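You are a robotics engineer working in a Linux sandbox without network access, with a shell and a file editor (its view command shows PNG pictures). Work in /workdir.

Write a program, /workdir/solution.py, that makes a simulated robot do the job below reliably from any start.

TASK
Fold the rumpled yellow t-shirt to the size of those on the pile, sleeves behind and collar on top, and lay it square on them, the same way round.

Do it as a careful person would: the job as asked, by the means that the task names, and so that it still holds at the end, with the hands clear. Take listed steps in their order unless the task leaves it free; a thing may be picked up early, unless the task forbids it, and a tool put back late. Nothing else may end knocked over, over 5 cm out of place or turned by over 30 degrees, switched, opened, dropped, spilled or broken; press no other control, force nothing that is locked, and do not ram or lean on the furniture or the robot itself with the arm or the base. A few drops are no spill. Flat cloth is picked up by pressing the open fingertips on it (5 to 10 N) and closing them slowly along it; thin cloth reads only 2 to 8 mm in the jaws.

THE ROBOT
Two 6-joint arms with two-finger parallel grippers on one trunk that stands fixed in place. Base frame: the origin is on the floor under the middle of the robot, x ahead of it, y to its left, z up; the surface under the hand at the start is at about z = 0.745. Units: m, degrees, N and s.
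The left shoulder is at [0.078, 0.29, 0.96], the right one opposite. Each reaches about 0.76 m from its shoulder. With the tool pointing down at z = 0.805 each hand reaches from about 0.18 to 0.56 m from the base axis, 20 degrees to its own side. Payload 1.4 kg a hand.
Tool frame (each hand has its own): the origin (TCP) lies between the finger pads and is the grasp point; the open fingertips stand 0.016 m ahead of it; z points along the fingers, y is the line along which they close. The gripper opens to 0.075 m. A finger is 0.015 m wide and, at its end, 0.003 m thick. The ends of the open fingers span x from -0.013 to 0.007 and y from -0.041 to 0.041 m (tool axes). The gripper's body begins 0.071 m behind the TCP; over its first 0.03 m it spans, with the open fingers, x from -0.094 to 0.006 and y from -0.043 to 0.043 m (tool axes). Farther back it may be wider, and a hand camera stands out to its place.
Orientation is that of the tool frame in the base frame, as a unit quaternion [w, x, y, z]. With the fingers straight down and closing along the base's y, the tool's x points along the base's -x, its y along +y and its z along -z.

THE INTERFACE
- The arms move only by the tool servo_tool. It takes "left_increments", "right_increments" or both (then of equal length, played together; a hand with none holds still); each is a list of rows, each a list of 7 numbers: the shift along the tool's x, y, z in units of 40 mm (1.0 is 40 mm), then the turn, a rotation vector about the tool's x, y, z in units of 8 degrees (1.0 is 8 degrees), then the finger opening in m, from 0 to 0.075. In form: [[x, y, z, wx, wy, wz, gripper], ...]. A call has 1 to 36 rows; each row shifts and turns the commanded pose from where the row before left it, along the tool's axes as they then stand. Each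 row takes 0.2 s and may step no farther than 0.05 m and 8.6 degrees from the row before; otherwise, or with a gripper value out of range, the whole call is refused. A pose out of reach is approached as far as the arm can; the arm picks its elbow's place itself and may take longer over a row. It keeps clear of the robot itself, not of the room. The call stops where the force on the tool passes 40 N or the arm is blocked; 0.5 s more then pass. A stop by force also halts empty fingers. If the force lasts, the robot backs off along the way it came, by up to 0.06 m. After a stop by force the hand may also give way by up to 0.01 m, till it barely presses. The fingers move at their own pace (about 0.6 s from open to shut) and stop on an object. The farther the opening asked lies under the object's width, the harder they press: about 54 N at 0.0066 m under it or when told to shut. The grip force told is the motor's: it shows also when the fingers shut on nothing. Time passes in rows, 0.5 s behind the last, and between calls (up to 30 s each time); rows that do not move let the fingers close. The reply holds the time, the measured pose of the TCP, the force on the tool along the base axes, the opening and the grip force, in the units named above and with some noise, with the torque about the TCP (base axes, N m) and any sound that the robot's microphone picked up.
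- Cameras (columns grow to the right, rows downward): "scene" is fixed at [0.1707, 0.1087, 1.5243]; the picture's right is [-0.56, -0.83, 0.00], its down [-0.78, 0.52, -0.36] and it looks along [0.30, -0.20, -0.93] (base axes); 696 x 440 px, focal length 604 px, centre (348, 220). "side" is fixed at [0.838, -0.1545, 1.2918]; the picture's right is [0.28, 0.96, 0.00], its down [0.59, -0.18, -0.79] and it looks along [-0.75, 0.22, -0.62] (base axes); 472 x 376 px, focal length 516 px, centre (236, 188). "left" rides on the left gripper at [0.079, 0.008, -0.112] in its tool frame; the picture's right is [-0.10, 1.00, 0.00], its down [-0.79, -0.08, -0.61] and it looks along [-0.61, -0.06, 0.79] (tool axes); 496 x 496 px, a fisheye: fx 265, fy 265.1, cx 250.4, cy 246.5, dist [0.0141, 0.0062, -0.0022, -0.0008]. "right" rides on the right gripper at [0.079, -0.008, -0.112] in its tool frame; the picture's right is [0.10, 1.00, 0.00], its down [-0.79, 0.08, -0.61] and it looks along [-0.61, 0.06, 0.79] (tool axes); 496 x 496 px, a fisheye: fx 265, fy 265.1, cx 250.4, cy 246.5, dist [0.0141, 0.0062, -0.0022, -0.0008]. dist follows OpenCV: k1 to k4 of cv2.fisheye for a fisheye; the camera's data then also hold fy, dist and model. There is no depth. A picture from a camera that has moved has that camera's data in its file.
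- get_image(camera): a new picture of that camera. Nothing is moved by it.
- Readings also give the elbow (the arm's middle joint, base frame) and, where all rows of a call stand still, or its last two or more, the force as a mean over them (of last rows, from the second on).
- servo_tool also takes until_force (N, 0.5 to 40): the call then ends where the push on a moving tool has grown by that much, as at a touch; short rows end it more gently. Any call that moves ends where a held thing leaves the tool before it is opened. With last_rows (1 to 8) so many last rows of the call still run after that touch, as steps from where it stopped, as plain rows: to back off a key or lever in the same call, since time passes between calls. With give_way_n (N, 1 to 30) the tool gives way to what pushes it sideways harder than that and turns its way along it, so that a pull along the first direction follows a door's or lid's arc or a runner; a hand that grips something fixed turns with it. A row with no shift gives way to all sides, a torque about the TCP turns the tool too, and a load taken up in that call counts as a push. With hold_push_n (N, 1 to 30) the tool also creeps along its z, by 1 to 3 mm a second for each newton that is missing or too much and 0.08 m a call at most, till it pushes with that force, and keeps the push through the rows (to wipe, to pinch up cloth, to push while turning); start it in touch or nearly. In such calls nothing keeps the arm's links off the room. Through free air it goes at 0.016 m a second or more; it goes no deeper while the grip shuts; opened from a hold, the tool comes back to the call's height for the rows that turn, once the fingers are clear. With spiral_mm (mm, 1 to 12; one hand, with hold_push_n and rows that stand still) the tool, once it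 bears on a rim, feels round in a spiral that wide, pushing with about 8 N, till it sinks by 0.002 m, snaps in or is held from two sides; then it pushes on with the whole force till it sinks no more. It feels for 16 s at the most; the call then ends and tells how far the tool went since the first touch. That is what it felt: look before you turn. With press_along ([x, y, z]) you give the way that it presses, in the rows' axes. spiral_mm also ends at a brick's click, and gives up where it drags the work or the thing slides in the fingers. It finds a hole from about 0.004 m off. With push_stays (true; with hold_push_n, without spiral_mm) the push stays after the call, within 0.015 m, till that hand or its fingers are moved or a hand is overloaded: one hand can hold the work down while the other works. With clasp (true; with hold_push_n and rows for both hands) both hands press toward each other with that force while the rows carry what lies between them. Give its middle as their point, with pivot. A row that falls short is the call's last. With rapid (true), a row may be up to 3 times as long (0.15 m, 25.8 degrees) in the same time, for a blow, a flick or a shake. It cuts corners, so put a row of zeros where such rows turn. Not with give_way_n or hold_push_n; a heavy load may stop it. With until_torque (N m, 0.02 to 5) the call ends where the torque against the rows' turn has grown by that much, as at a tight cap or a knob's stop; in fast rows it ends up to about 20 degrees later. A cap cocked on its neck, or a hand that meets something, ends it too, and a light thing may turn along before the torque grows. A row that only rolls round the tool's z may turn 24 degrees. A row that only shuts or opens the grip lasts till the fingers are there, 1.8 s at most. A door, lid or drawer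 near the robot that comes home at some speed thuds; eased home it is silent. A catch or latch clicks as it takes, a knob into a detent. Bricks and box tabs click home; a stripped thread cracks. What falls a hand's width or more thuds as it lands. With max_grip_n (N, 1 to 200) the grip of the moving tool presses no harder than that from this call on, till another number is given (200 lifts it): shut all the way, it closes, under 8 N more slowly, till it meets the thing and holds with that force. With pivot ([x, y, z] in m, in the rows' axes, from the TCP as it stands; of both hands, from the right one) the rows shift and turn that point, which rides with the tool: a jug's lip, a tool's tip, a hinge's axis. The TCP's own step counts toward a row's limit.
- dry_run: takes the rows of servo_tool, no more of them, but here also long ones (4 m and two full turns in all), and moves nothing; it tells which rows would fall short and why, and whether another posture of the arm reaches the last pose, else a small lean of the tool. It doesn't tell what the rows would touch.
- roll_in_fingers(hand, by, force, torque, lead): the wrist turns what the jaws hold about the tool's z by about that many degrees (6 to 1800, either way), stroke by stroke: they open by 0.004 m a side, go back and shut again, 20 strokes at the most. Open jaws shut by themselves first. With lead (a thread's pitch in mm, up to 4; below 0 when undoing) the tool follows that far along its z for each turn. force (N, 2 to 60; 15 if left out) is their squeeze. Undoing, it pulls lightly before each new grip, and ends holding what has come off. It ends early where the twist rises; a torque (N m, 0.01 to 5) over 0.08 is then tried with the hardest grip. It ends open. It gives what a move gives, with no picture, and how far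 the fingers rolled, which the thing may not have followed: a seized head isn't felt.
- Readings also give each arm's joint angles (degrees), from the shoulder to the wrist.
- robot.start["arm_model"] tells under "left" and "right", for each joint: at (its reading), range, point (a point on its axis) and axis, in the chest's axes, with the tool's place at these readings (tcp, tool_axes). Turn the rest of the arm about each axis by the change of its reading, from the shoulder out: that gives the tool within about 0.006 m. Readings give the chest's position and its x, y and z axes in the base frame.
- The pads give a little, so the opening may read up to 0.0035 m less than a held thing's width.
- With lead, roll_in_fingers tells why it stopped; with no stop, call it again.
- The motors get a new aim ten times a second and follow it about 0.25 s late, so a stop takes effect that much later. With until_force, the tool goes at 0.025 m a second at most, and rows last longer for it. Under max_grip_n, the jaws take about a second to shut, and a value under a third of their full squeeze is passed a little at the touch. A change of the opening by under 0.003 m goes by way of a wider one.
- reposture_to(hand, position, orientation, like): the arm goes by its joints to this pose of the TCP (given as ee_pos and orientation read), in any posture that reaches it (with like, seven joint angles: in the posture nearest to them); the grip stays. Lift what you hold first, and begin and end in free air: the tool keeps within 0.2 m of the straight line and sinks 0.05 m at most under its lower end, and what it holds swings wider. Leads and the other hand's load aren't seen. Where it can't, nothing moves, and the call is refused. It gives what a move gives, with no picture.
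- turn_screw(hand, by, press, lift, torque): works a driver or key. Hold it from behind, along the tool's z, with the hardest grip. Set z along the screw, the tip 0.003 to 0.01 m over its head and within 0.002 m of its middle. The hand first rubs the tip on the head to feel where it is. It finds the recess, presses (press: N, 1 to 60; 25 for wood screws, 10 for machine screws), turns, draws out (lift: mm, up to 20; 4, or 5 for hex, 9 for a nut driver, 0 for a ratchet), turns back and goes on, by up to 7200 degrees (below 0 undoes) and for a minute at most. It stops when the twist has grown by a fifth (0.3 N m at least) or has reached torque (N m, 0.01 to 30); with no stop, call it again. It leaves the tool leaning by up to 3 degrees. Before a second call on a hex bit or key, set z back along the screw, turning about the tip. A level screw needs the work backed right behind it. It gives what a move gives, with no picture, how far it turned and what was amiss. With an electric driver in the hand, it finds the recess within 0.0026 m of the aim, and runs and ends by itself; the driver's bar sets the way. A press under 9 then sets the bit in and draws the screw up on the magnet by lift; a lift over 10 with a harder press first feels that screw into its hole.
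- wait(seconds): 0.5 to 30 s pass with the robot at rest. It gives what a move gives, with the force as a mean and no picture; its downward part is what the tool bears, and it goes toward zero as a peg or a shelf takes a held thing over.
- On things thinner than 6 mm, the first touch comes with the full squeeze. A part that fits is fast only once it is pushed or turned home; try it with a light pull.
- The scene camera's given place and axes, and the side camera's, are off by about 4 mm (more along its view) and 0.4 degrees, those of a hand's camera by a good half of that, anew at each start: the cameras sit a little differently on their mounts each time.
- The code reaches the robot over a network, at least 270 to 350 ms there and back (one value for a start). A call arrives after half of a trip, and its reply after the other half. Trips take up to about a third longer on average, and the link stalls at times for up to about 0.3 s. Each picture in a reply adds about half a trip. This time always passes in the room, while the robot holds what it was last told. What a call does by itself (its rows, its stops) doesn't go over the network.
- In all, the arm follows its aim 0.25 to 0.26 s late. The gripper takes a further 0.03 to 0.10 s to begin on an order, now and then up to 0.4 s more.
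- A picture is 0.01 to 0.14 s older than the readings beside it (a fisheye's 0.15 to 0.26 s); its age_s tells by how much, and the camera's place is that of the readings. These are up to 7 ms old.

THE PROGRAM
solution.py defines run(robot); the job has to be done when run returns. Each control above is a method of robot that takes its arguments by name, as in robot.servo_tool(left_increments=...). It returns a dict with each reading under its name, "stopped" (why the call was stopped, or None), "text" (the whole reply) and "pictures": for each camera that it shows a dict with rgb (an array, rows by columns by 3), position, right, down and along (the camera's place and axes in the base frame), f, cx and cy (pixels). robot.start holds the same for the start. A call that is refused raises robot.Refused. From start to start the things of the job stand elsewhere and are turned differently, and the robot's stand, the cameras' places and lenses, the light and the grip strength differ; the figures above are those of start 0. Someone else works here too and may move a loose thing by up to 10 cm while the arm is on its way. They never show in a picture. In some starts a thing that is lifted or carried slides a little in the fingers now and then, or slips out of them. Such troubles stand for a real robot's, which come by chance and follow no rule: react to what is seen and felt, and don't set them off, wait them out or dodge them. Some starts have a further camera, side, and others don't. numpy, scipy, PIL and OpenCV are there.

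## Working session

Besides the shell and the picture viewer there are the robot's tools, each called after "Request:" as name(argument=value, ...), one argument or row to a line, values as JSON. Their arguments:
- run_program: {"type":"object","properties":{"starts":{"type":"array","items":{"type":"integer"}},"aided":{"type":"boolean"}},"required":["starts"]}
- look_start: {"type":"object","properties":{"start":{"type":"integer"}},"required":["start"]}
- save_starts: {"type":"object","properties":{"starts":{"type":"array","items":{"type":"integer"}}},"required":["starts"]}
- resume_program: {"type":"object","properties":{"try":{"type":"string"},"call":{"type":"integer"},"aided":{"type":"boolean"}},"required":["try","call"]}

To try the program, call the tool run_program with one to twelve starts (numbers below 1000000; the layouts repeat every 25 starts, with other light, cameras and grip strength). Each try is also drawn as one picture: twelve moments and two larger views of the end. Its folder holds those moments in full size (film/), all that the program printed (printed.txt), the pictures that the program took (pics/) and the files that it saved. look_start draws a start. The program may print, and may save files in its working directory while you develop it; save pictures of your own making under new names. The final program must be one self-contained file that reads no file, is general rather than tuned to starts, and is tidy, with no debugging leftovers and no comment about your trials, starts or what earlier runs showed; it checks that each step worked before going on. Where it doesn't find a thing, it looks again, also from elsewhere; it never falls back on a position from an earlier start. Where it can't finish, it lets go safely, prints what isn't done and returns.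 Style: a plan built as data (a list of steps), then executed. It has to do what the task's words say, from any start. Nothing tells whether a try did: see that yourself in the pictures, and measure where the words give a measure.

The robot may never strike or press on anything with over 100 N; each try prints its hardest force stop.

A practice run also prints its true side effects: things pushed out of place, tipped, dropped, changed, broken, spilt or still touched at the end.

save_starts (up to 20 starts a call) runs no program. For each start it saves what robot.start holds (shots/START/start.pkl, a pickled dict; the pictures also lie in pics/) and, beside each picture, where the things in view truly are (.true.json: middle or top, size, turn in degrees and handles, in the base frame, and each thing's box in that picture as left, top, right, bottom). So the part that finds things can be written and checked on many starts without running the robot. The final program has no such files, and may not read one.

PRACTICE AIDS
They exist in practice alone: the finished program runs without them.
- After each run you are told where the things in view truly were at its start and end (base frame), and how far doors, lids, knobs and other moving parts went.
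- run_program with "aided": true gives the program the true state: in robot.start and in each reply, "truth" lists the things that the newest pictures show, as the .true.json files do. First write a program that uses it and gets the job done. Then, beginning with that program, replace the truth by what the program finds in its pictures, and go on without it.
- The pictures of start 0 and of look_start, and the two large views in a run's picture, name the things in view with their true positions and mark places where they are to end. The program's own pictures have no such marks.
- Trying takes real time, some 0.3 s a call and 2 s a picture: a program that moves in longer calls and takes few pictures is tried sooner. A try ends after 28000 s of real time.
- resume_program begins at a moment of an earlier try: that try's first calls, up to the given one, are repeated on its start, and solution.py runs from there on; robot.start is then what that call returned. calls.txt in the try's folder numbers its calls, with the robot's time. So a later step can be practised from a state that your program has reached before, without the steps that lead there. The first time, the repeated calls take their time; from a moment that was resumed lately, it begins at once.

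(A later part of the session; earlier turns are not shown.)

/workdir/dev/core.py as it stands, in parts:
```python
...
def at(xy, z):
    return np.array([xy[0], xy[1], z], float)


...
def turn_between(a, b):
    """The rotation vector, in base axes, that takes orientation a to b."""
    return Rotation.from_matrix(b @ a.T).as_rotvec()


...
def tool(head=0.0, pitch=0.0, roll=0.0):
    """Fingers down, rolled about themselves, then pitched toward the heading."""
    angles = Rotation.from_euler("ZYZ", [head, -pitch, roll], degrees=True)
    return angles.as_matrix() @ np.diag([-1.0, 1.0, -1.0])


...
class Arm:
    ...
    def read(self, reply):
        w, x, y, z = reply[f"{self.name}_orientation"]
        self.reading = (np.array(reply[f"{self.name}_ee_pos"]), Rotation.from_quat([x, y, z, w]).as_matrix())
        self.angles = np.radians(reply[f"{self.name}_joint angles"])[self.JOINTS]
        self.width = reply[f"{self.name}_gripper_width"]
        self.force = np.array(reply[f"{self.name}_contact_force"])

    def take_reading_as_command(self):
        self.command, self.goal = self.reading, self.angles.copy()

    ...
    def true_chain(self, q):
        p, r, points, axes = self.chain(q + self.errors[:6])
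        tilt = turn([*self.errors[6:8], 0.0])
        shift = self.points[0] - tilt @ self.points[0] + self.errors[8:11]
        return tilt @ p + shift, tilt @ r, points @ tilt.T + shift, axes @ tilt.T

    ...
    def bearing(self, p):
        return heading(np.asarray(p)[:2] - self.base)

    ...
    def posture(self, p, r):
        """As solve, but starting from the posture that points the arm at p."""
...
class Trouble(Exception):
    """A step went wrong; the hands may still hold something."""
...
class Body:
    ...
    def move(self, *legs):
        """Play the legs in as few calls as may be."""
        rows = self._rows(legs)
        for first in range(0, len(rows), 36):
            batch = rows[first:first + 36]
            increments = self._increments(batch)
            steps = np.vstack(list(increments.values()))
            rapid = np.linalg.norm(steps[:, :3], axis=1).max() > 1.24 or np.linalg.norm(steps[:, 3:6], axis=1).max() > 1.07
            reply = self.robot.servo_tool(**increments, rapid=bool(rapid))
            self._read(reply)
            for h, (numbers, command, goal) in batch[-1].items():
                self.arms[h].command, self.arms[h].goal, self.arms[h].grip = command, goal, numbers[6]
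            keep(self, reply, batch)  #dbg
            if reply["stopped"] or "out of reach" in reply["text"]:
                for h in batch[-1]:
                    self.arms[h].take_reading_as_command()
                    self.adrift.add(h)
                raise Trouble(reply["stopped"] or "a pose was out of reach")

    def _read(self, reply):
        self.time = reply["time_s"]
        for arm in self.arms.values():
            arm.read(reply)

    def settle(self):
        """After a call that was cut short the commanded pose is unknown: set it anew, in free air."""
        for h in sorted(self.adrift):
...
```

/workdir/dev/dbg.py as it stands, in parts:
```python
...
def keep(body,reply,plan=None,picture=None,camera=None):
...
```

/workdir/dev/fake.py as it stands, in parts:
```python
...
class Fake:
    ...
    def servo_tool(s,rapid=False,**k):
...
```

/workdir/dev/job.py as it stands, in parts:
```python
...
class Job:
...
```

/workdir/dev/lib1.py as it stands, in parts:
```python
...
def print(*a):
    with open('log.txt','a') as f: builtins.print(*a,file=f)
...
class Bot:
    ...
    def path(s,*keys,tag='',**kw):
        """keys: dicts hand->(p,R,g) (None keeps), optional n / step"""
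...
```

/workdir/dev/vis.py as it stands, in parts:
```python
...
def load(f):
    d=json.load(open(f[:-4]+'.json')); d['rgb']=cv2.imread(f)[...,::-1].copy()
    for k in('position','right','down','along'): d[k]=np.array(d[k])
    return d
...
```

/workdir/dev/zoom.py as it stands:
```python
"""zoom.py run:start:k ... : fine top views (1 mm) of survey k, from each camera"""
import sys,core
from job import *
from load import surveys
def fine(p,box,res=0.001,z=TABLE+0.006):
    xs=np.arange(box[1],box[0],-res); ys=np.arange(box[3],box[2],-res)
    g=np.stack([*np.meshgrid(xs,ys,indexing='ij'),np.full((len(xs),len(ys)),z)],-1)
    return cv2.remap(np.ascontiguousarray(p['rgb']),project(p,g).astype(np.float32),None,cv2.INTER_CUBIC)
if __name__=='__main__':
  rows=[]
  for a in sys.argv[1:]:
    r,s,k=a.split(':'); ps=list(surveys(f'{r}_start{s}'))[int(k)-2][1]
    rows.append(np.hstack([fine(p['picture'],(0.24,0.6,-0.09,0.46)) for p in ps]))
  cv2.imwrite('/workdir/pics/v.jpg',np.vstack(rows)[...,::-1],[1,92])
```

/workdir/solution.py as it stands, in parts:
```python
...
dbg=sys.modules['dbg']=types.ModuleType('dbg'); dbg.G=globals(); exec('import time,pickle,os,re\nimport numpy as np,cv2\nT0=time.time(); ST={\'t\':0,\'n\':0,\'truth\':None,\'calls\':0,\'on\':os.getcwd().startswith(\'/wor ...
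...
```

```bash
cd /workdir/dev; cat shirt.py; cat dbg.py; cat build.py; cat fin.py; cat lg.sh
```

```text
from core import *

# Half the flat shirt's outline: (to the side of its middle, down from the top of the collar).
HALF = np.array([(0.0, 0.010), (0.035, 0.008), (0.052, 0.0), (0.135, 0.040), (0.245, 0.106), (0.200, 0.184),
                 (0.160, 0.183), (0.160, 0.425), (0.0, 0.425)])
LENGTH = HALF[-1, 1]


def whole(half):
    return np.vstack([half, half[-2:0:-1] * [-1, 1]])


OUTLINE = whole(HALF)


@dataclass
class Frame:
    """Where a garment lies: the top of its collar, and the heading from hem to collar."""
    top: np.ndarray
    head: float

    @property
    def up(self):
        return direction(self.head)

    @property
    def left(self):
        return across(self.up)

    def place(self, side, down):
        return self.top + np.multiply.outer(side, self.left) - np.multiply.outer(down, self.up)

    def measure(self, xy):
        return (xy - self.top) @ self.left, (self.top - xy) @ self.up

    def patch(self, side, first, last):
        """The cells up to so far to either side, between two levels."""
        return fill(self.place(np.array([side, side, -side, -side]), np.array([first, last, last, first])))


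def fill(polygon):
    canvas = np.zeros(SHAPE, np.uint8)
    cv2.fillPoly(canvas, [np.round(to_cell(polygon) * 16).astype(np.int32)], 1, shift=4)
    return canvas > 0


def signed_distance(mask):
    inside = mask.astype(np.uint8)
    return CELL * (cv2.distanceTransform(1 - inside, cv2.DIST_L2, 5) - cv2.distanceTransform(inside, cv2.DIST_L2, 5))


def along_outline(polygon, gap=0.008):
    ends = np.roll(polygon, -1, 0)
    return np.vstack([np.linspace(a, b, max(int(np.linalg.norm(b - a) / gap), 1), endpoint=False) for a, b in zip(polygon, ends)])


def area(mask):
    return np.count_nonzero(mask) * CELL ** 2


def overlap(a, b):
    return np.count_nonzero(a & b) / max(np.count_nonzero(a | b), 1)


def fit_outline(mask, outline, heads=range(0, 360, 30)):
    """An outline laid on the mask: the share that they have in common, and its frame."""
    distance, rim, middle = signed_distance(mask), along_outline(outline), cells_of(mask).mean(0)

    def misfit(x):
        return sample(distance, to_cell(Frame(x[:2], x[2]).place(*rim.T)))

    fits = []
    for head in heads:
        x = least_squares(misfit, np.r_[middle + outline[:, 1].max() / 2 * direction(head), head],
                          slope_of(misfit, [0.002, 0.002, 0.5]), loss="cauchy", f_scale=0.008,
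                          x_scale=[1, 1, 250], max_nfev=25).x
        frame = Frame(x[:2], wrap(x[2]))
        fits.append((overlap(fill(frame.place(*outline.T)), mask), frame))
    return max(fits, key=lambda fit: fit[0])


def folded_outline(width, length):
    """The outline of a shirt folded to this size."""
    side = width / 2
    return whole(np.array([*HALF[:3], (side, np.interp(side, *HALF[2:4].T)), (side, length), (0.0, length)]))


@dataclass
class Package:
    """A folded shirt as measured."""
    frame: Frame
    size: tuple         # width and length
    share: float        # of the area that it has in common with a neat outline of that size
    jut: float          # how far anything sticks out of that size


def fit_package(mask, guess, size):
    """Measure a folded shirt that lies about so and has about this size."""
    distance, points = signed_distance(mask), along_outline(folded_outline(*size)) / size

    def misfit(x):
        return sample(distance, to_cell(Frame(x[:2], x[2]).place(*(points * x[3:]).T)))

    top = cells_of(mask).mean(0) + size[1] / 2 * guess.up
    x = least_squares(misfit, np.r_[top, guess.head, size], slope_of(misfit, [0.002, 0.002, 0.5, 0.002, 0.002]),
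                      loss="soft_l1", f_scale=0.004, x_scale=[1, 1, 250, 1, 1], max_nfev=30).x
    frame, (width, length) = Frame(x[:2], wrap(x[2])), x[3:]
    side, down = frame.measure(cells_of(mask))
    jut = max(abs(side).max() - width / 2, -down.min(), down.max() - length)
    return Package(frame, (width, length), overlap(mask, fill(frame.place(*folded_outline(width, length).T))), jut)


def fit_pile(views, outline, heads=range(0, 360, 90)):
    """The outline laid over what shows red and off what shows bare: the share that agrees, and its frame."""
    red = largest(morph(np.any([view.red for view in views], 0), cv2.MORPH_OPEN, 0.004))
    if area(red) < 0.01:
        return 0.0, None
    bare = np.any([view.wood | view.blue for view in views], 0)
    evidence = cv2.GaussianBlur(red.astype(np.float32) - bare, (0, 0), 1.5)
    home = Frame(np.array([0.5, 0.0]), 0.0)
    points = np.transpose(home.measure(cells_of(fill(home.place(*outline.T)))))[::3]
    middle, axis = cells_of(red).mean(0), cv2.minAreaRect(cells_of(red).astype(np.float32))[2]

    def frame(x):
        return Frame(x[:2] + points[:, 1].mean() * direction(x[2]), wrap(x[2]))

    fits = []
    for head in heads:
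        x = np.r_[middle, axis + head]
        fits.append(minimize(lambda v: -sample(evidence, to_cell(frame(v).place(*points.T))).mean(), x, method="Nelder-Mead",
                             options=dict(initial_simplex=np.vstack([x, x + np.diag([0.01, 0.01, 5.0])]), maxfev=120)))
    log('   pile fits', [(round(-f.fun, 3), round(wrap(f.x[2]))) for f in fits])  #dbg
    # The neckline is a faint sign, so in a near tie the collar is taken to lie away from the robot.
    best = min(fits, key=lambda fit: fit.fun - 0.01 * direction(fit.x[2])[0])
    return -best.fun, frame(best.x)


CENTRE = np.array([0.0, 0.2])


def cut(polygon, normal, offset):
    """The part of a polygon on the near side of a line."""
    beyond, kept = polygon @ normal - offset, []
    for a, b, from_a, from_b in zip(polygon, np.roll(polygon, -1, 0), beyond, np.roll(beyond, -1)):
        if from_a <= 0:
            kept.append(a)
        if from_a * from_b < 0:
            kept.append(a + (b - a) * from_a / (from_a - from_b))
    return np.array(kept).reshape(-1, 2)


@dataclass
class Lie:
    """A shirt that lies flat but for one fold: all beyond a line is turned over."""
    frame: Frame
    way: float          # heading of the line's normal, in the shirt's own measures
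    offset: float       # from the shirt's centre to the line

    def _line(self):
        normal = direction(self.way)
        return normal, self.offset + CENTRE @ normal

    def beyond(self, points):
        normal, offset = self._line()
        return points @ normal - offset

    def place(self, points):
        shift = 2 * np.multiply.outer(np.maximum(self.beyond(points), 0.0), direction(self.way))
        return self.frame.place(*(points - shift).T)

    def parts(self):
        normal, offset = self._line()
        return [self.place(part) for part in (cut(OUTLINE, normal, offset), cut(OUTLINE, -normal, -offset)) if len(part) > 2]

    def shape(self, shrink=1):
        canvas = np.zeros((SHAPE[0] // shrink, SHAPE[1] // shrink), np.uint8)
        for part in self.parts():
            cv2.fillPoly(canvas, [np.round(to_cell(part) * 16 / shrink).astype(np.int32)], 1, shift=4)
        return canvas > 0

    def single(self, point):
        """Whether this point of the shirt lies neither on nor under another part of it."""
        twin = point - 2 * self.beyond(point) * direction(self.way)
        return cv2.pointPolygonTest(OUTLINE.astype(np.float32), tuple(map(float, twin)), True) < -0.01


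def fit_folded(mask):
    """The once-folded shirt that best explains the mask, after the share that they have in common."""
    coarse, middle, count = mask[::2, ::2], cells_of(mask).mean(0), np.count_nonzero(mask)
    heads, guesses = np.arange(0, 360, 10), []
    turns = np.array([[direction(-h), across(direction(-h))] for h in heads])
    home = Frame(np.array([0.7, 0.05]), 0.0)
    for way in range(0, 360, 15):
        for offset in np.arange(0.0, 0.26, 0.025):
            points = CORNER - np.argwhere(Lie(home, way, offset).shape(5)) * 5 * CELL
            centre, size = points.mean(0), 25 * len(points) * 0.93
            placed = middle + np.einsum("hij,pj->hpi", turns, points[::3] - centre)
            common = sample(mask.astype(np.float32), to_cell(placed)).mean(1) * size
            best = np.argmax(common)
            guesses.append((common[best] / (size + count - common[best]),
                            [*(middle + turns[best] @ (home.top - centre)), heads[best], way, offset]))
    guesses.sort(key=lambda guess: -guess[0])

    def lie(x):
        return Lie(Frame(np.array(x[:2]), wrap(x[2])), x[3], x[4])

    seeds, fits = [], []
    for _, x in guesses:
        marks = lie(x).place(OUTLINE)
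        if len(seeds) < 10 and all(np.abs(marks - other).max() > 0.07 for other in seeds):
            seeds.append(marks)
            simplex = np.vstack([x, x + np.diag([0.012, 0.012, 4.0, 7.0, 0.012])])
            fit = minimize(lambda v: -overlap(lie(v).shape(2), coarse), x, method="Nelder-Mead",
                           options=dict(initial_simplex=simplex, maxfev=160))
            fits.append((-fit.fun, lie(fit.x)))
    return max(fits, key=lambda fit: fit[0])


@dataclass
class Edge:
    """A place on the cloth's outline, and the way from there into the cloth."""
    xy: np.ndarray
    inward: np.ndarray


def around(cells, xy, radius):
    return cells[np.linalg.norm(cells - xy, axis=1) < radius]


def tip_near(mask, guess, inward, radius=0.075):
    """The cloth's outermost place near the guess; None if it has no free end there."""
    cells = around(cells_of(mask), guess, radius)
    if len(cells) < 60:
        return None
    depth = (cells - guess) @ inward
    tip = cells[depth < depth.min() + 0.005].mean(0) - 0.003 * inward
    return Edge(tip, inward) if np.linalg.norm(tip - guess) < radius - 0.015 else None


def tips(mask):
    """The cloth's outermost places, all round."""
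    cells, found = cells_of(mask), []
    for head in range(0, 360, 10):
        tip = cells[np.argmax(cells @ direction(head))]
        if all(np.linalg.norm(tip - other.xy) > 0.03 for other in found):
            found.append(Edge(tip, unit(around(cells, tip, 0.05).mean(0) - tip)))
    return found


def free_ends(mask, lie):
    """The hem's corners and the cuffs that lie free, by name and side."""
    model, ends = cells_of(lie.shape()), {}
    for name, (side, down), slack in (("hem", HALF[7], 0.035), ("cuff", 0.65 * HALF[4] + 0.35 * HALF[5], 0.06)):
        for sign in (1, -1):
            point = np.array([sign * side, down])
            guess = lie.place(point)
            near = around(model, guess, 0.05)
            if len(near) * CELL ** 2 < 0.0062 and (lie.single(point) or abs(lie.beyond(point)) < slack):
                tip = tip_near(mask, guess, unit(near.mean(0) - guess), 0.04 + slack)
                if tip:
                    ends[name, sign] = tip
    return ends


def hem_corners(mask, a, b):
    """The hem's corners near these places, left and right as seen toward the collar; none if they aren't a hem's."""
    cells = around(cells_of(mask), (a + b) / 2, 0.12)
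    if len(cells) < 1000:
        return []
    up = across(unit(b - a))
    if (cells.mean(0) - (a + b) / 2) @ up < 0:
        a, b, up = b, a, -up
    corners = [tip_near(mask, xy, unit(up - sign * across(up))) for xy, sign in ((a, 1), (b, -1))]
    return corners if all(corners) and 0.21 < np.linalg.norm(corners[0].xy - corners[1].xy) < 0.37 else []


def rim(mask, start, way):
    """The cloth's last place along a line."""
    cells = cells_of(mask) - start
    along = cells[abs(cells @ across(way)) < 0.005] @ way
    if not len(along):
        raise Trouble("an edge of the shirt is not where it should be")
    return start + along.max() * way


def print_mask(views):
    """Dark patches wholly within the yellow, from the view that shows most of them."""
    patches = [morph(view.brown & ndimage.binary_fill_holes(view.yellow), cv2.MORPH_OPEN, 0.004) for view in views]
    return max(patches, key=np.count_nonzero)
import time,pickle,os,re
import numpy as np,cv2
T0=time.time(); ST={'t':0,'n':0,'truth':None,'calls':0,'on':os.getcwd().startswith('/workdir/runs')}
def log(*a):
    if ST['on']:
        with open('log.txt','a') as f: print(*a,file=f)
    elif ST.get('verbose',True): print(*a)
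def start_number():
    m=re.search(r'start(\d+)',os.getcwd()); return int(m.group(1)) if m else 0
def save(name,rgb):
    ST['n']+=1
    if ST['on']: cv2.imwrite(f'd{ST["n"]:03d}_{name}.jpg',np.ascontiguousarray(rgb[...,::-1]),[1,92])
    log('saved',ST['n'],name)
def keep(body,reply,plan=None,picture=None,camera=None):
    ST['calls']+=1
    for t in reply.get('truth',[]) or []:
        if 'yellow' in t['name']: ST['truth']=t
        if 'red' in t['name']: ST['pile']=t
    if plan is not None:
        s=f"#{ST['calls']} [{time.time()-T0:.0f}s cpu{time.process_time():.1f} t={reply['time_s']}] n={len(plan)}"
        for h in plan[-1]:
            a=body.arms[h]; p=a.pose()[0]
            s+=f" | {h[0]} {p.round(3).tolist()} e{((p-a.aim()[0])*1000).round().astype(int).tolist()} F{a.force.round().astype(int).tolist()} w{a.width*1000:.1f}"
        log(s)
        ex=[x for x in reply['text'].split('\n') if not x.startswith(('left_','right_','time_s','chest','left joints','right joints','stops so far'))]
        if ex: log('   TXT',ex)
    else:
        if ST['on']: pickle.dump(dict(camera=camera,picture=picture,truth=ST['truth'],angles={h:a.angles for h,a in body.arms.items()},errors={h:a.errors for h,a in body.arms.items()},width={h:a.width for h,a in body.arms.items()}),open(f"p{ST['calls']:03d}.pkl",'wb'))
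        log(f"#{ST['calls']} pic {camera}")
def truth():
    t=ST['truth']
    if t: log('   truth',t['own_corners'],'neck',t['neck'],'open',t['lies_open'],'top',t['top_z'])
    return t

def restore(body_cls,robot,src,call):
    b=body_cls.__new__(body_cls); b.robot=robot
    b.arms,ST['truth'],ST['pile']=pickle.load(open(f'/workdir/runs/{src}/s{call:03d}.pkl','rb')); ST['calls']=call
    return b

def draw(views, mask=None, marks=()):
    from core import SHAPE,morph,to_cell
    num = np.zeros(SHAPE+(3,), np.float32); den = np.zeros(SHAPE, np.float32)+1e-9
    for v in views:
        w = ((0.001/np.maximum(v.blur, 0.001))**4*v.inside*np.where(morph(v.yellow|v.wood|v.red, cv2.MORPH_CLOSE, 0.016), 1, 1e-4)).astype(np.float32)
        num += w[..., None]*v.rgb; den += w
    im = (num/den[..., None]).astype(np.uint8)
    if mask is not None:
        cv2.drawContours(im, cv2.findContours(morph(mask,cv2.MORPH_DILATE,0.002).astype(np.uint8), cv2.RETR_EXTERNAL, cv2.CHAIN_APPROX_NONE)[0], -1, (0, 255, 255), 1)
    t = ST['truth']
    if t:
        for i, c in enumerate(t['own_corners']+[t['neck']]):
            cv2.circle(im, tuple(int(v) for v in to_cell(c)), 2, [(255,0,0),(255,0,0),(0,0,255),(0,0,255),(255,0,255)][i], -1)
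    for m in marks: cv2.drawMarker(im, tuple(int(v) for v in to_cell(m)), (0,255,0), cv2.MARKER_CROSS, 9)
    return im
def peek(job,name,cams=('side',)):
    for cam in cams:
        if cam in job.body.robot.start['pictures'] or cam!='side': save(name+'_'+cam, job.body.picture(cam)['rgb'])
    truth()
def state(job):
    """everything needed to go on from this call"""
    if ST['on']:
        d={k:v for k,v in vars(job).items() if k not in('body','arms','move','views','package')}
        d['arms']={h:vars(a) for h,a in job.arms.items()}; d['time']=job.body.time; d['pics']=[(v.picture,v.z) for v in job.views or []]
        d['frame']=job.frame and (job.frame.top,job.frame.head); d['pile']=job.pile and (job.pile.top,job.pile.head)
        pickle.dump((d,ST['truth'],ST.get('pile')),open(f"j{ST['calls']:03d}.pkl",'wb')); log('STATE',ST['calls'])
def revive(job_cls,robot,src,call):
    import core,shirt
    d,ST['truth'],ST['pile']=pickle.load(open(f'/workdir/runs/{src}/j{call:03d}.pkl','rb')); ST['calls']=call
    b=core.Body.__new__(core.Body); b.robot=robot; b.adrift=set(); b.time=d.pop('time'); b.arms={}
    for h,v in d.pop('arms').items():
        b.arms[h]=core.Arm.__new__(core.Arm); vars(b.arms[h]).update(v)
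    j=job_cls.__new__(job_cls); j.views=[core.View(*p) for p in d.pop('pics')]; vars(j).update(d)
    j.frame=j.frame and shirt.Frame(*j.frame); j.pile=j.pile and shirt.Frame(*j.pile)
    j.body=b; j.arms=b.arms; j.move=b.move
    return j
"""build.py clean | debug [python lines to append]"""
import sys,re,os
os.chdir('/workdir/dev')
mode=sys.argv[1]; out=[]
HEAD=open('head.txt').read() if os.path.exists('head.txt') else ''
for name in ('core','shirt','job'):
    for line in open(name+'.py').read().split('\n'):
        if re.match(r'from (core|shirt) import \*',line): continue
        if mode=='clean':
            if line.endswith('#dbg'): continue
            m=re.match(r'( *).*#clean: (.*)',line)
            if m: line=m.group(1)+m.group(2)
        out.append(line)
    out.append('')
text=re.sub(r'\n{4,}','\n\n\n','\n'.join(out)).rstrip()+'\n'
if mode=='debug':
    src=open('dbg.py').read().replace('from core import SHAPE,morph,to_cell','SHAPE,morph,to_cell=(G[k] for k in ("SHAPE","morph","to_cell"))')
    text=f"import sys,types\ndbg=sys.modules['dbg']=types.ModuleType('dbg'); dbg.G=globals(); exec({src!r},dbg.__dict__)\n"+text+'\n'.join(sys.argv[2:])+'\n'
else:
    text=HEAD+text
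    assert not re.search(r'dbg|ST\[|ST\.|\blog\(\'',text)
compile(text,'solution.py','exec')
open('/workdir/solution.py','w').write(text); print(mode,len(text.split('\n')),'lines')
"""fin.py run start...: flat, corners, strip, package, end of each try"""
import sys,os,pickle,re,glob
from job import *
from zoom import fine
run=sys.argv[1]; rows=[]; N=int(os.environ.get('N',320))
def view(d,k,c,half,z,pile=None):
    p=pickle.load(open(f'{d}/p{k:03d}.pkl','rb')); box=(c[0]-half,c[0]+half,c[1]-half,c[1]+half); res=2*half/N
    im=cv2.resize(fine(p['picture'],box,res,z),(N,N))
    px=lambda q:(int((box[3]-q[1])/res),int((box[1]-q[0])/res))
    if pile:
        for q in pile.place(*(BOX*PILE_SIZE).T): cv2.drawMarker(im,px(q),(0,255,255),cv2.MARKER_CROSS,9)
    cv2.putText(im,f"{d.split('start')[-1]}:{k}",(3,14),0,0.45,(0,255,0),1); return im
for s in sys.argv[2:]:
    d=f'/workdir/runs/{run}_start{s}'; L=open(d+'/log.txt').read()
    def before(step,cam):
        i=L.rfind('STEP '+step); m=re.findall(r'#(\d+) pic '+cam,L[:i]) if i>=0 else []
        return int(m[-1]) if m else None
    def after(step,cam):
        i=L.rfind('STEP '+step); m=re.findall(r'#(\d+) pic '+cam,L[i:]) if i>=0 else []
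        return int(m[0]) if m else None
    pile=re.findall(r'pile [\d.]+ Frame\(top=array\(\[ *([-\d.]+) *, *([-\d.]+) *\]\), head=np.float64\(([-\d.]+)',L)
    ims=[(before("fold the hem's",'left'),(0.44,0.1),0.27,0.75),(after("fold the hem's",'left'),(0.44,0.1),0.27,0.75),(before('fold the hem up','left') or after('fold the sleeves','left'),(0.44,0.1),0.27,0.755),(after('fold the hem up','left'),(0.35,0.13),0.16,0.765)]
    if pile:
        x,y,h=map(float,pile[-1]); c=np.array([x,y])-0.112*direction(h)
        i=L.rfind('STEP check'); ks=re.findall(r'#(\d+) pic right',L[i:]) if i>0 else []
        ims+=[(int(k),c,0.16,0.802,Frame(np.array([x,y]),h)) for k in ks[-2:]]
    if os.environ.get('END'): ims=ims[4:]
    row=[view(d,*a) if a[0] else np.zeros((N,N,3),np.uint8) for a in ims]
    rows.append(np.hstack(row+[np.zeros((N,N,3),np.uint8)]*((2 if os.environ.get('END') else 6)-len(row))))
if os.environ.get('END'):
    k=int(os.environ['END']); rows+=[np.zeros_like(rows[0])]*(-len(rows)%k); rows=[np.hstack(rows[i:i+k]) for i in range(0,len(rows),k)]
cv2.imwrite('/workdir/pics/v.jpg',np.vstack(rows)[...,::-1],[1,92])
#!/bin/bash
run=$1; shift
for s in "$@"; do echo "=== $s"; grep -E "MOVE\?|LAY|fit |flat |TROUBLE|TXT|string|REPINCH|saved|END|half|PKG|  side |chest|bulges" runs/${run}_start$s/log.txt | grep -v STEP | sed -e 's/np.float64//g' -e 's/Package(frame=//' -e 's/ {[^}]*(hem[^}]*}//' -e 's/ {[^}]*(cuff[^}]*}//' -e 's/saved \([0-9]*\) \(.*\)/[\1]/' -e 's/Frame(top=array//' -e 's/\(\.[0-9][0-9][0-9]\)[0-9]*/\1/g' -e "s/'//g" | cut -c1-${W:-150} | tr '\n' ' ' | sed -e 's/ \[\([0-9]*\)\] /\n[\1] /g' -e 's/  */ /g'; echo; done
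```

```bash
cd /workdir/dev; cp job.py job_v6.py; cp core.py core_v6.py; N=300 python3 fin.py 031 150 151 152 154 156 && cp ../pics/v.jpg ../pics/v1.jpg; grep -n -B3 -A12 -i "broke" ../runs/031_start161/log.txt | cut -c1-260 | head -60; cat ../runs/031_start161/printed.txt | head -30
```

```text
88-   axes left [0.3   0.415] wanted [ 82. -98.] got 82 0
89-   axes right [0.438 0.073] wanted [ 90. -90.] got 89 20
90-#42 dry 19 ok
91:TROUBLE the controller broke the call off; the robot may have moved
92-#43 [1112s cpu13.9 t=100.6] n=1 | l [0.302, 0.412, 0.761] e[-68, 42, -339] F[0, 0, 1] w6.4 | r [0.443, 0.073, 0.767] e[73, 233, -333] F[1, 1, 0] w3.8
93-STEP lay the shirt out flat, face down 100.6
94-#44 [1141s cpu13.9 t=102.2] n=3 | l [0.302, 0.412, 0.761] e[-68, 42, -339] F[0, 1, 1] w6.4 | r [0.443, 0.073, 0.767] e[73, 233, -333] F[1, 0, 1] w3.8
95-#45 pic scene
96-#46 pic left
97-   grain 0.84 10269 [-0.5 -0.1 -0.1] [-1.  2. -0.]
98-#47 pic right
99-   grain 0.91 16354 [-0.7  0.1  0.2] [  2. -11.  -0.]
100-   truth [[0.446, 0.177, 0.749], [0.463, 0.064, 0.746], [0.439, 0.089, 0.774], [0.331, 0.372, 0.755]] neck [0.373, 0.332, 0.751] open 0.3 top 0.788
101-saved 5 survey
102-STATE 47
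103-   string 0.364
Could not lay the shirt out flat, face down: the controller broke the call off; the robot may have moved. Trying again.
A pinch was cut short: stopped in row 2 (left hand): the force on the tool passed its limit at 52 N (the readings are from after the stop); the commanded pose is now the measured one
Could not lay the shirt out flat, face down: stopped in row 16 (left hand): the force on the tool passed its limit at 40 N (the readings are from after the stop); the commanded pose is now the measured one. Trying again.
A pinch was cut short: stopped in row 16 (left hand): the held thing left the tool; the commanded pose is now the measured one
Stopped, as the shirt did not come to lie flat in time. Not done: lay the shirt out flat, face down; fold the hem's corners in; fold the sleeves in; tuck in what stands out; fold the hem up to the collar; look at the pile again; turn the shirt over onto the pile; check the result.
```

View /workdir/pics/v1.jpg

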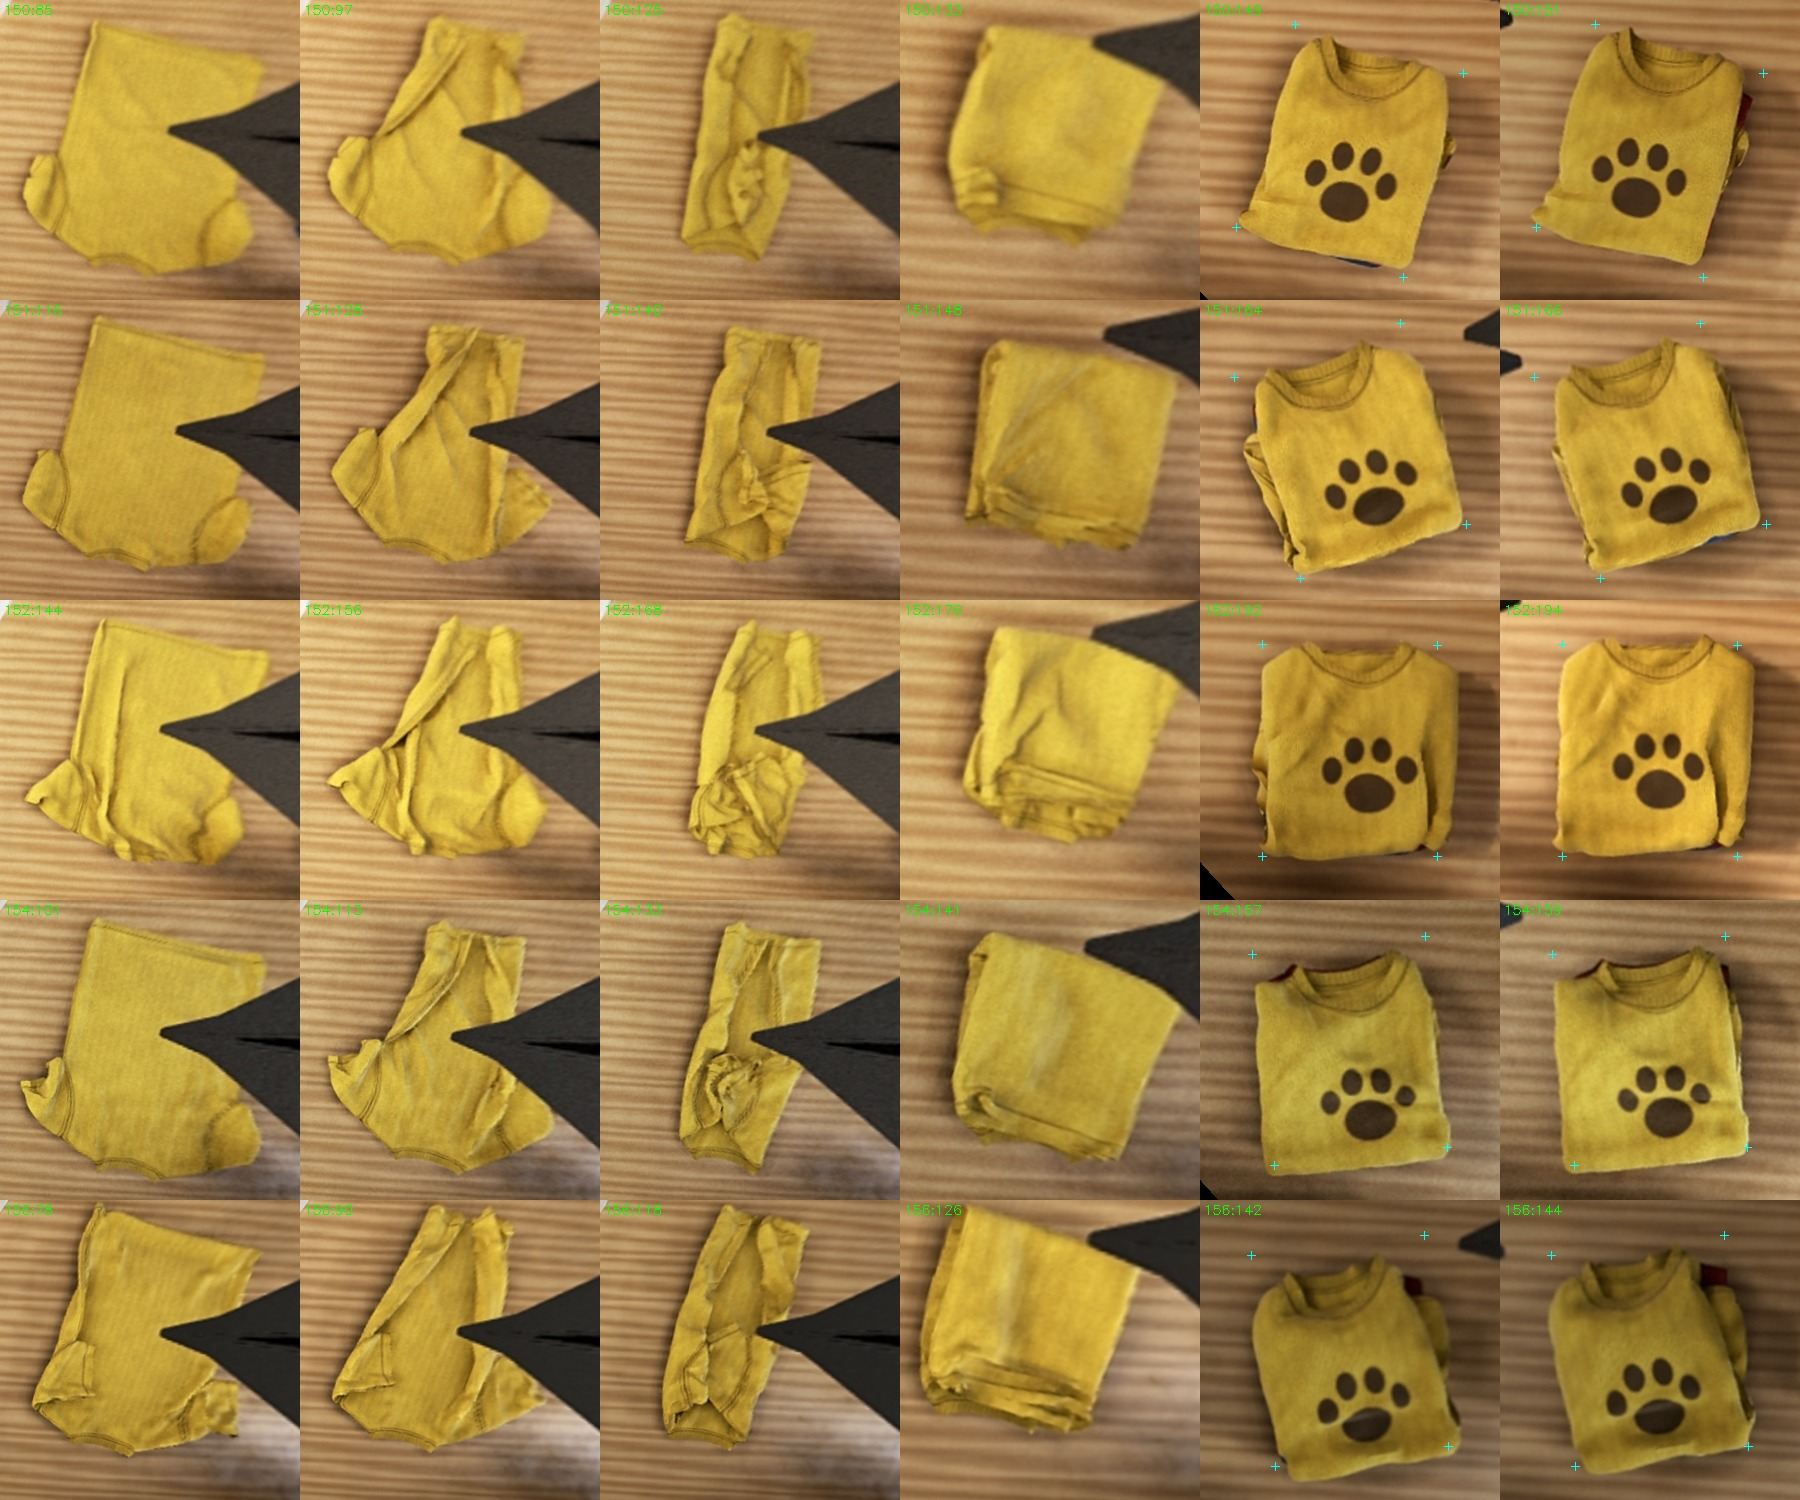

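```bash
cd /workdir/dev; cat ft.py | head -30; cat fake.py | head -60; grep -h "truth" ../runs/031_start150/log.txt | tail -8; grep -h "^END" ../runs/031_start1*/log.txt | sed -e 's/np.float64//g' -e 's/\(\.[0-9][0-9][0-9]\)[0-9]*/\1/g' | cut -c1-220; python3 - <<'E'
import pickle,glob
d=pickle.load(open(sorted(glob.glob('/workdir/runs/031_start150/j*.pkl'))[-1],'rb'))
print(d[1]); print(d[2])
E
```

```text
"""kinematic run-through of the folding and stacking on ideal masks, for all known piles"""
import sys,json,glob
from fake import *
import dbg,job
from job import *
dbg.ST['verbose']=False
dbg.peek=lambda *a:None
for st in range(12):
    f=Fake(st); j=Job(f)
    t=[x for x in json.load(open(sorted(glob.glob(f'/workdir/shots/{st}/pics/*scene*.true.json'))[0])) if 'red' in x['name']] if 0 else None
    pile=[(0.33,-0.27,-16),(0.43,-0.29,17),(0.33,-0.29,17),(0.43,-0.27,-16),(0.45,-0.31,-20),(0.32,-0.25,20)][st%6]
    j.pile=Frame(np.array(pile[:2])+0.113*direction(pile[2]),pile[2])
    j.frame=[Frame(np.array([0.223,0.145]),168.),Frame(np.array([0.255,0.14]),164.)][st//6]
    j.move(Leg(LOOK,FAST))
    def survey(z=0): j.move(Leg(LOOK,FAST))
    j.survey=survey
    try:
        j.mask=fill(j.frame.place(*OUTLINE.T)); j.fold_hem_corners()
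        try: j.fold_sleeves()
        except Trouble as e: assert 'sleeves' in str(e),e
        j.mask=fill(j.frame.place(*folded_outline(0.176,LENGTH).T)); j.tuck_in()
        def survey(z=0): j.move(Leg(LOOK,FAST)); j.mask=fill(j.frame.place(*folded_outline(0.186,0.22).T))
        j.survey=survey
        j.fold_in_half(); j.stack(); print(st,pile,'ok',j.body.time,repr(f.state['text']))
    except Trouble as e: print(st,pile,'TROUBLE',e,f.state['text'])
"""kinematic stand-in for the robot: checks rows and reach offline"""
import pickle,numpy as np
from core import *
import core
class Refused(Exception): pass
class Fake:
    Refused=Refused
    def __init__(s,st=0):
        s.start=pickle.load(open(f'/workdir/shots/{st}/start.pkl','rb')); s.state=dict(s.start); s.t=0
        s.arms={h:Arm(h,s.start) for h in HANDS}
        for a in s.arms.values(): a.low-=a.MARGIN; a.high+=a.MARGIN
        s.trace=[]
    def servo_tool(s,rapid=False,**k):
        n=0;txt=''
        tr={}
        for h in HANDS:
            rows=k.get(h+'_increments')
            if not rows: continue
            assert 1<=len(rows)<=36; n=len(rows); a=s.arms[h]; p,R=a.command; tr[h]=[]
            for r in rows:
                assert np.linalg.norm(r[:3])*0.04<=0.05*(3 if rapid else 1) and np.linalg.norm(r[3:6])*8<=8.6*(3 if rapid else 1) and 0<=r[6]<=0.075
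                p=p+R@np.array(r[:3])*0.04; R=R@turn(np.radians(np.array(r[3:6])*8))
                q0=a.goal; a.goal=a.solve(p,R,a.goal,60); pp,RR=a.chain(a.goal)[:2]
                if np.linalg.norm(pp-p)>0.002 or np.linalg.norm(turn_between(R,RR))>0.02: txt+=f'{h} out of reach {p}\n'
                if np.abs(a.goal-q0).max()>0.5 and not rapid: print('  fast joint',h,np.degrees(a.goal-q0).round())
                tr[h].append(a.goal)
            a.command=(p,R); x,y,z,w=Rotation.from_matrix(R).as_quat(); q=np.degrees(a.goal)
            s.state.update({h+'_ee_pos':list(p),h+'_orientation':[w,x,y,z],h+'_joint angles':[q[0],q[1],0,*q[2:]],h+'_gripper_width':max(rows[-1][6],0.004)})
        for i in range(n): s.trace.append({h:(tr[h][i] if h in tr else s.arms[h].goal) for h in HANDS})
        s.t+=0.2*n+0.85; s.state.update(time_s=round(s.t,1),text=txt,stopped=None)
        return s.state
    def get_image(s,camera):
        s.t+=0.45
        return {'pictures':{camera:s.start['pictures'].get(camera)}}
    def dry_run(s,**k):
        s.t+=0.33; return {'text':'every row is in reach'}
   truth [[0.669, 0.201, 0.747], [0.593, -0.093, 0.755], [0.303, -0.032, 0.746], [0.358, 0.305, 0.749]] neck [0.232, 0.149, 0.747] open 0.92 top 0.784
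   truth [[0.64, 0.091, 0.758], [0.63, 0.038, 0.76], [0.334, -0.027, 0.746], [0.391, 0.298, 0.749]] neck [0.252, 0.145, 0.747] open 0.74 top 0.779
   truth [[0.627, 0.086, 0.756], [0.626, 0.038, 0.76], [0.386, 0.109, 0.778], [0.35, 0.123, 0.757]] neck [0.251, 0.143, 0.747] open 0.5 top 0.784
   truth [[0.633, 0.094, 0.754], [0.628, 0.042, 0.76], [0.388, 0.111, 0.778], [0.352, 0.124, 0.757]] neck [0.252, 0.144, 0.747] open 0.5 top 0.784
   truth [[0.646, 0.103, 0.754], [0.637, 0.05, 0.76], [0.39, 0.112, 0.778], [0.353, 0.125, 0.757]] neck [0.253, 0.142, 0.747] open 0.5 top 0.784
   truth [[0.296, 0.2, 0.759], [0.282, 0.098, 0.755], [0.391, 0.109, 0.774], [0.359, 0.123, 0.756]] neck [0.26, 0.138, 0.747] open 0.28 top 0.791
   truth [[0.338, 0.207, 0.891], [0.323, 0.07, 0.888], [0.319, 0.125, 0.975], [0.346, 0.135, 0.947]] neck [0.36, 0.135, 0.855] open 0.09 top 1.08
   truth [[0.44, -0.232, 0.791], [0.387, -0.37, 0.795], [0.358, -0.298, 0.805], [0.385, -0.288, 0.813]] neck [0.474, -0.3, 0.792] open 0.28 top 0.833
END Package(frame=Frame(top=array([ 0.478, -0.307 ]), head=(-14.667)), size=((0.172), (0.227)), share=(0.936), jut=(0.017)) off 0.017 print 26 red 0 Frame(top=array([ 0.470, -0.315]), head=(-16.391))
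END Package(frame=Frame(top=array([ 0.514, -0.243]), head=(15.737)), size=((0.192), (0.220)), share=(0.944), jut=(0.006)) off 0.013 print 22 red 0 Frame(top=array([ 0.515, -0.244]), head=(18.054))
END Package(frame=Frame(top=array([ 0.457, -0.281]), head=(-1.438)), size=((0.204), (0.228)), share=(0.957), jut=(0.006)) off 0.015 print 23 red 0 Frame(top=array([ 0.450, -0.276]), head=(-0.016))
END Package(frame=Frame(top=array([ 0.467, -0.293 ]), head=(3.268)), size=((0.216), (0.232)), share=(0.905), jut=(0.008)) off 0.027 print 18 red 3 Frame(top=array([ 0.464, -0.303]), head=(-2.394))
END Package(frame=Frame(top=array([ 0.455 , -0.260]), head=(5.408)), size=((0.197), (0.225)), share=(0.952), jut=(0.006)) off 0.014 print 23 red 0 Frame(top=array([ 0.467, -0.265]), head=(5.884))
END Package(frame=Frame(top=array([ 0.524, -0.288 ]), head=(-3.324)), size=((0.185), (0.217)), share=(0.895), jut=(0.020)) off 0.023 print 19 red 8 Frame(top=array([ 0.541, -0.294]), head=(-0.060))
END Package(frame=Frame(top=array([ 0.509, -0.265]), head=(10.555)), size=((0.194), (0.223)), share=(0.924), jut=(0.010)) off 0.016 print 21 red 0 Frame(top=array([ 0.517  , -0.276]), head=(6.596))
END Package(frame=Frame(top=array([ 0.500, -0.308]), head=(-17.250)), size=((0.196), (0.225)), share=(0.953), jut=(0.005)) off 0.013 print 24 red 0 Frame(top=array([ 0.506, -0.301]), head=(-13.708))
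END Package(frame=Frame(top=array([ 0.480, -0.284  ]), head=(-5.471)), size=((0.200), (0.228)), share=(0.929), jut=(0.008)) off 0.012 print 22 red 0 Frame(top=array([ 0.485, -0.282]), head=(-5.988))
END Package(frame=Frame(top=array([ 0.436, -0.290]), head=(-3.087)), size=((0.167), (0.229)), share=(0.920), jut=(0.014)) off 0.019 print 24 red 2 Frame(top=array([ 0.435, -0.281 ]), head=(-0.896))
END Package(frame=Frame(top=array([ 0.456, -0.263]), head=(8.125)), size=((0.199), (0.227)), share=(0.928), jut=(0.011)) off 0.016 print 19 red 0 Frame(top=array([ 0.462 , -0.253]), head=(10.198))
{'name': 'small yellow t-shirt', 'centre': [0.377, 0.125, 0.76], 'corners': [[0.444, 0.018, 0.761], [0.476, 0.201, 0.774], [0.281, 0.221, 0.755], [0.237, 0.088, 0.747]], 'top_z': 0.791, 'own_corners': [[0.296, 0.2, 0.759], [0.282, 0.098, 0.755], [0.391, 0.109, 0.774], [0.359, 0.123, 0.756]], 'lies_open': 0.28, 'neck': [0.26, 0.138, 0.747]}
{'name': 'folded red t-shirt', 'centre': [0.363, -0.279, 0.776], 'size': [0.189, 0.229, 0.021], 'yaw': -106.0, 'tilt': 0, 'foot_top_z': [0.766, 0.787]}
```

```bash
cd /workdir/dev; cat > /tmp/t1.py <<'E'
import sys; sys.path.insert(0,'/workdir/dev')
from fake import *
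import dbg,job
from job import *
dbg.ST['verbose']=False
f=Fake(0); j=Job(f); a=j.arms['right']
print(np.degrees(a.low).round(),np.degrees(a.high).round())
for xy in [(0.36,-0.28),(0.40,-0.28),(0.45,-0.28),(0.50,-0.28),(0.55,-0.28)]:
  for pitch in (55,65,75,82,88):
    for roll in (90,):
        r=tool(a.bearing(xy),pitch,roll); p=at(xy,0.85)
        q=a.posture(p,r); pp,rr,pts,_=a.true_chain(q)
        print(xy,pitch,roll,'miss',round(np.linalg.norm(pp-p),3),round(np.degrees(np.linalg.norm(turn_between(r,rr))),1),np.degrees(q).round())
E
python3 /tmp/t1.py
```

```text
[-145.  -85.   23.  -86.    5. -114.] [170. 115. 154.  86. 175. 114.]
(0.36, -0.28) 55 90 miss 0.0 27.1 [ 33.  12. 154. -19. 137. -60.]
(0.36, -0.28) 65 90 miss 0.0 34.1 [ 36.  22. 154. -33. 149. -57.]
(0.36, -0.28) 75 90 miss 0.0 39.0 [ 38.  32. 154. -52. 159. -59.]
(0.36, -0.28) 82 90 miss 0.001 41.1 [ 39.  46. 154. -86. 165. -73.]
(0.36, -0.28) 88 90 miss 0.0 41.6 [ 39.  45. 154. -86. 165. -70.]
(0.4, -0.28) 55 90 miss 0.0 17.0 [ 25.  12. 154. -30. 123. -72.]
(0.4, -0.28) 65 90 miss 0.0 26.0 [ 30.  23. 154. -48. 138. -70.]
(0.4, -0.28) 75 90 miss 0.0 30.8 [ 32.  38. 154. -77. 148. -76.]
(0.4, -0.28) 82 90 miss 0.0 31.2 [ 32.  42. 154. -86. 149. -77.]
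(0.4, -0.28) 88 90 miss 0.0 32.5 [ 32.  42. 154. -86. 149. -75.]
(0.45, -0.28) 55 90 miss 0.0 0.0 [ 13.  15. 153. -42.  98. -84.]
(0.45, -0.28) 65 90 miss 0.0 9.8 [ 19.  25. 154. -60. 114. -82.]
(0.45, -0.28) 75 90 miss 0.0 14.3 [ 22.  39. 154. -86. 122. -84.]
(0.45, -0.28) 82 90 miss 0.0 16.1 [ 22.  39. 154. -86. 122. -82.]
(0.45, -0.28) 88 90 miss 0.0 19.5 [ 22.  39. 154. -86. 123. -80.]
(0.5, -0.28) 55 90 miss 0.0 0.0 [ 11.  22. 141. -38.  97. -85.]
(0.5, -0.28) 65 90 miss 0.0 0.0 [ 11.  29. 147. -60.  98. -86.]
(0.5, -0.28) 75 90 miss 0.0 0.0 [ 12.  40. 149. -83.  99. -88.]
(0.5, -0.28) 82 90 miss 0.0 7.8 [ 15.  42. 147. -86. 108. -86.]
(0.5, -0.28) 88 90 miss 0.0 17.4 [ 19.  45. 142. -86. 121. -84.]
(0.55, -0.28) 55 90 miss 0.0 0.0 [  9.  29. 129. -32.  96. -86.]
(0.55, -0.28) 65 90 miss 0.0 0.0 [ 10.  34. 134. -53.  97. -87.]
(0.55, -0.28) 75 90 miss 0.0 0.0 [ 10.  42. 137. -74.  97. -88.]
(0.55, -0.28) 82 90 miss 0.0 1.2 [ 10.  48. 136. -86.  99. -89.]
(0.55, -0.28) 88 90 miss 0.0 9.4 [ 13.  50. 134. -86. 108. -87.]
```

```bash
cd /workdir/dev; python3 - <<'E'
import re
c=open('core.py').read()
old=c[c.index("            reply = self.robot.servo_tool(**increments"):c.index("    def _read(self, reply):")]
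new='''            try:
                reply = self.robot.servo_tool(**increments, rapid=bool(rapid))
                trouble = reply["stopped"] or ("out of reach" in reply["text"] and "a pose was out of reach")
            except self.robot.Refused as refusal:
                reply, trouble = self.robot.wait(seconds=0.5), str(refusal)
            self._read(reply)
            for h, (numbers, command, goal) in batch[-1].items():
                self.arms[h].command, self.arms[h].goal, self.arms[h].grip = command, goal, numbers[6]
                if np.linalg.norm(self.arms[h].reading[0] - command[0]) > 0.08:
                    trouble = trouble or f"the {h} hand is not where it was sent"
            keep(self, reply, batch)  #dbg
            if trouble:
                for h in batch[-1]:
                    self.arms[h].take_reading_as_command()
                    self.adrift.add(h)
                raise Trouble(trouble)

'''
c=c.replace(old,new); open('core.py','w').write(c)
E
# largest tracking errors seen in the last batch
cat ../runs/031_start1[5-6]*/log.txt | grep -v 161 | grep -oE " e\[[-0-9, ]+\]" | python3 -c "
import sys,numpy as np
v=np.array([eval(l.strip()[1:]) for l in sys.stdin]); n=np.linalg.norm(v,axis=1); print(len(n),np.sort(n)[-25:].round())"
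grep -n -B6 -A8 "TXT" ../runs/031_start153/log.txt | cut -c1-230 | head -70
```

```text
1849 [ 32.  32.  32.  33.  33.  33.  35.  35.  36.  37.  37.  74.  75. 108.
 110. 248. 348. 348. 348. 413. 413. 428. 449. 568. 582.]
164-#75 dry 16 left hand would fall short: row 6, 7 (row 6: the arm would meet the other arm; short by 0.031 m and 1.0 degrees; another posture of the arm reaches the last pose) / right hand would fall short: row 6, 7 (row 6: the 
165-   axes left [ 0.263 -0.041] wanted [-57.  78.] got -87 12
166-   axes right [0.576 0.032] wanted [  46. -179.] got 77 45
167-#76 dry 16 ok
168-#77 [2163s cpu22.6 t=180.6] n=16 | l [0.272, -0.042, 0.769] e[9, -13, 18] F[-1, -2, 8] w3.7 | r [0.573, 0.026, 0.769] e[12, 8, 25] F[4, 1, 5] w3.7
169-#78 [2186s cpu22.7 t=182.4] n=10 | l [0.268, -0.033, 0.83] e[-187, -338, -416] F[-1, 0, -1] w3.4 | r [0.571, 0.022, 0.838] e[114, 75, -406] F[2, 0, -1] w2.2
170:   TXT ['left hand out of reach, approached as far as the arm can: row 2 (row 2: the arm would meet the other arm; short by 0.009 m and 0.0 degrees)']
171-TROUBLE a pose was out of reach
172-#79 [2203s cpu22.8 t=184.4] n=6 | l [0.27, -0.036, 0.839] e[2, -3, -110] F[-1, 1, -3] w45.0 | r [0.571, 0.024, 0.884] e[0, 1, -74] F[13, 6, 0] w44.6
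173:   TXT ['left hand out of reach, approached as far as the arm can: row 4 (row 4: the arm would meet the other arm; short by 0.031 m and 0.0 degrees)']
174-#80 [2205s cpu22.8 t=186.1] n=6 | l [0.269, -0.035, 0.852] e[0, 2, -108] F[-2, 2, -3] w45.0
175:   TXT ['left hand out of reach, approached as far as the arm can: row 4 (row 4: the arm would meet the other arm; short by 0.031 m and 0.0 degrees)']
176-#81 reposture left [-1.  0. -0.]
177-#82 reposture right [ 0. -1. -1.]
178-#83 [2209s cpu22.8 t=190.1] n=5 | r [0.371, -0.16, 1.098] e[1, 0, -2] F[-4, -4, -5] w0.0
179-#84 [2212s cpu22.9 t=192.0] n=6 | l [0.268, -0.033, 0.897] e[0, 2, -75] F[0, 0, -1] w45.0
180:   TXT ['left hand out of reach, approached as far as the arm can: row 5 (row 5: the arm would meet the other arm; short by 0.031 m and 0.0 degrees)']
181-#85 reposture left [-0.  0.  0.]
182-#86 [2216s cpu22.9 t=195.3] n=7 | l [0.369, 0.37, 1.099] e[-1, 0, -1] F[-4, -2, -5] w0.0 | r [0.371, -0.16, 1.099] e[1, 0, -1] F[-2, -2, -2] w0.0
183-STEP lay the shirt out flat, face down 195.3
184-#87 [2218s cpu22.9 t=196.9] n=3 | l [0.369, 0.37, 1.1] e[-1, 0, 0] F[-3, -1, -3] w0.0 | r [0.371, -0.16, 1.099] e[1, 0, -1] F[-2, -1, -2] w0.0
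185-#88 pic scene
186-#89 pic left
187-   grain 0.93 50617 [-0.   0.1  0.1] [ 2. -2.  2.]
188-#90 pic right
```

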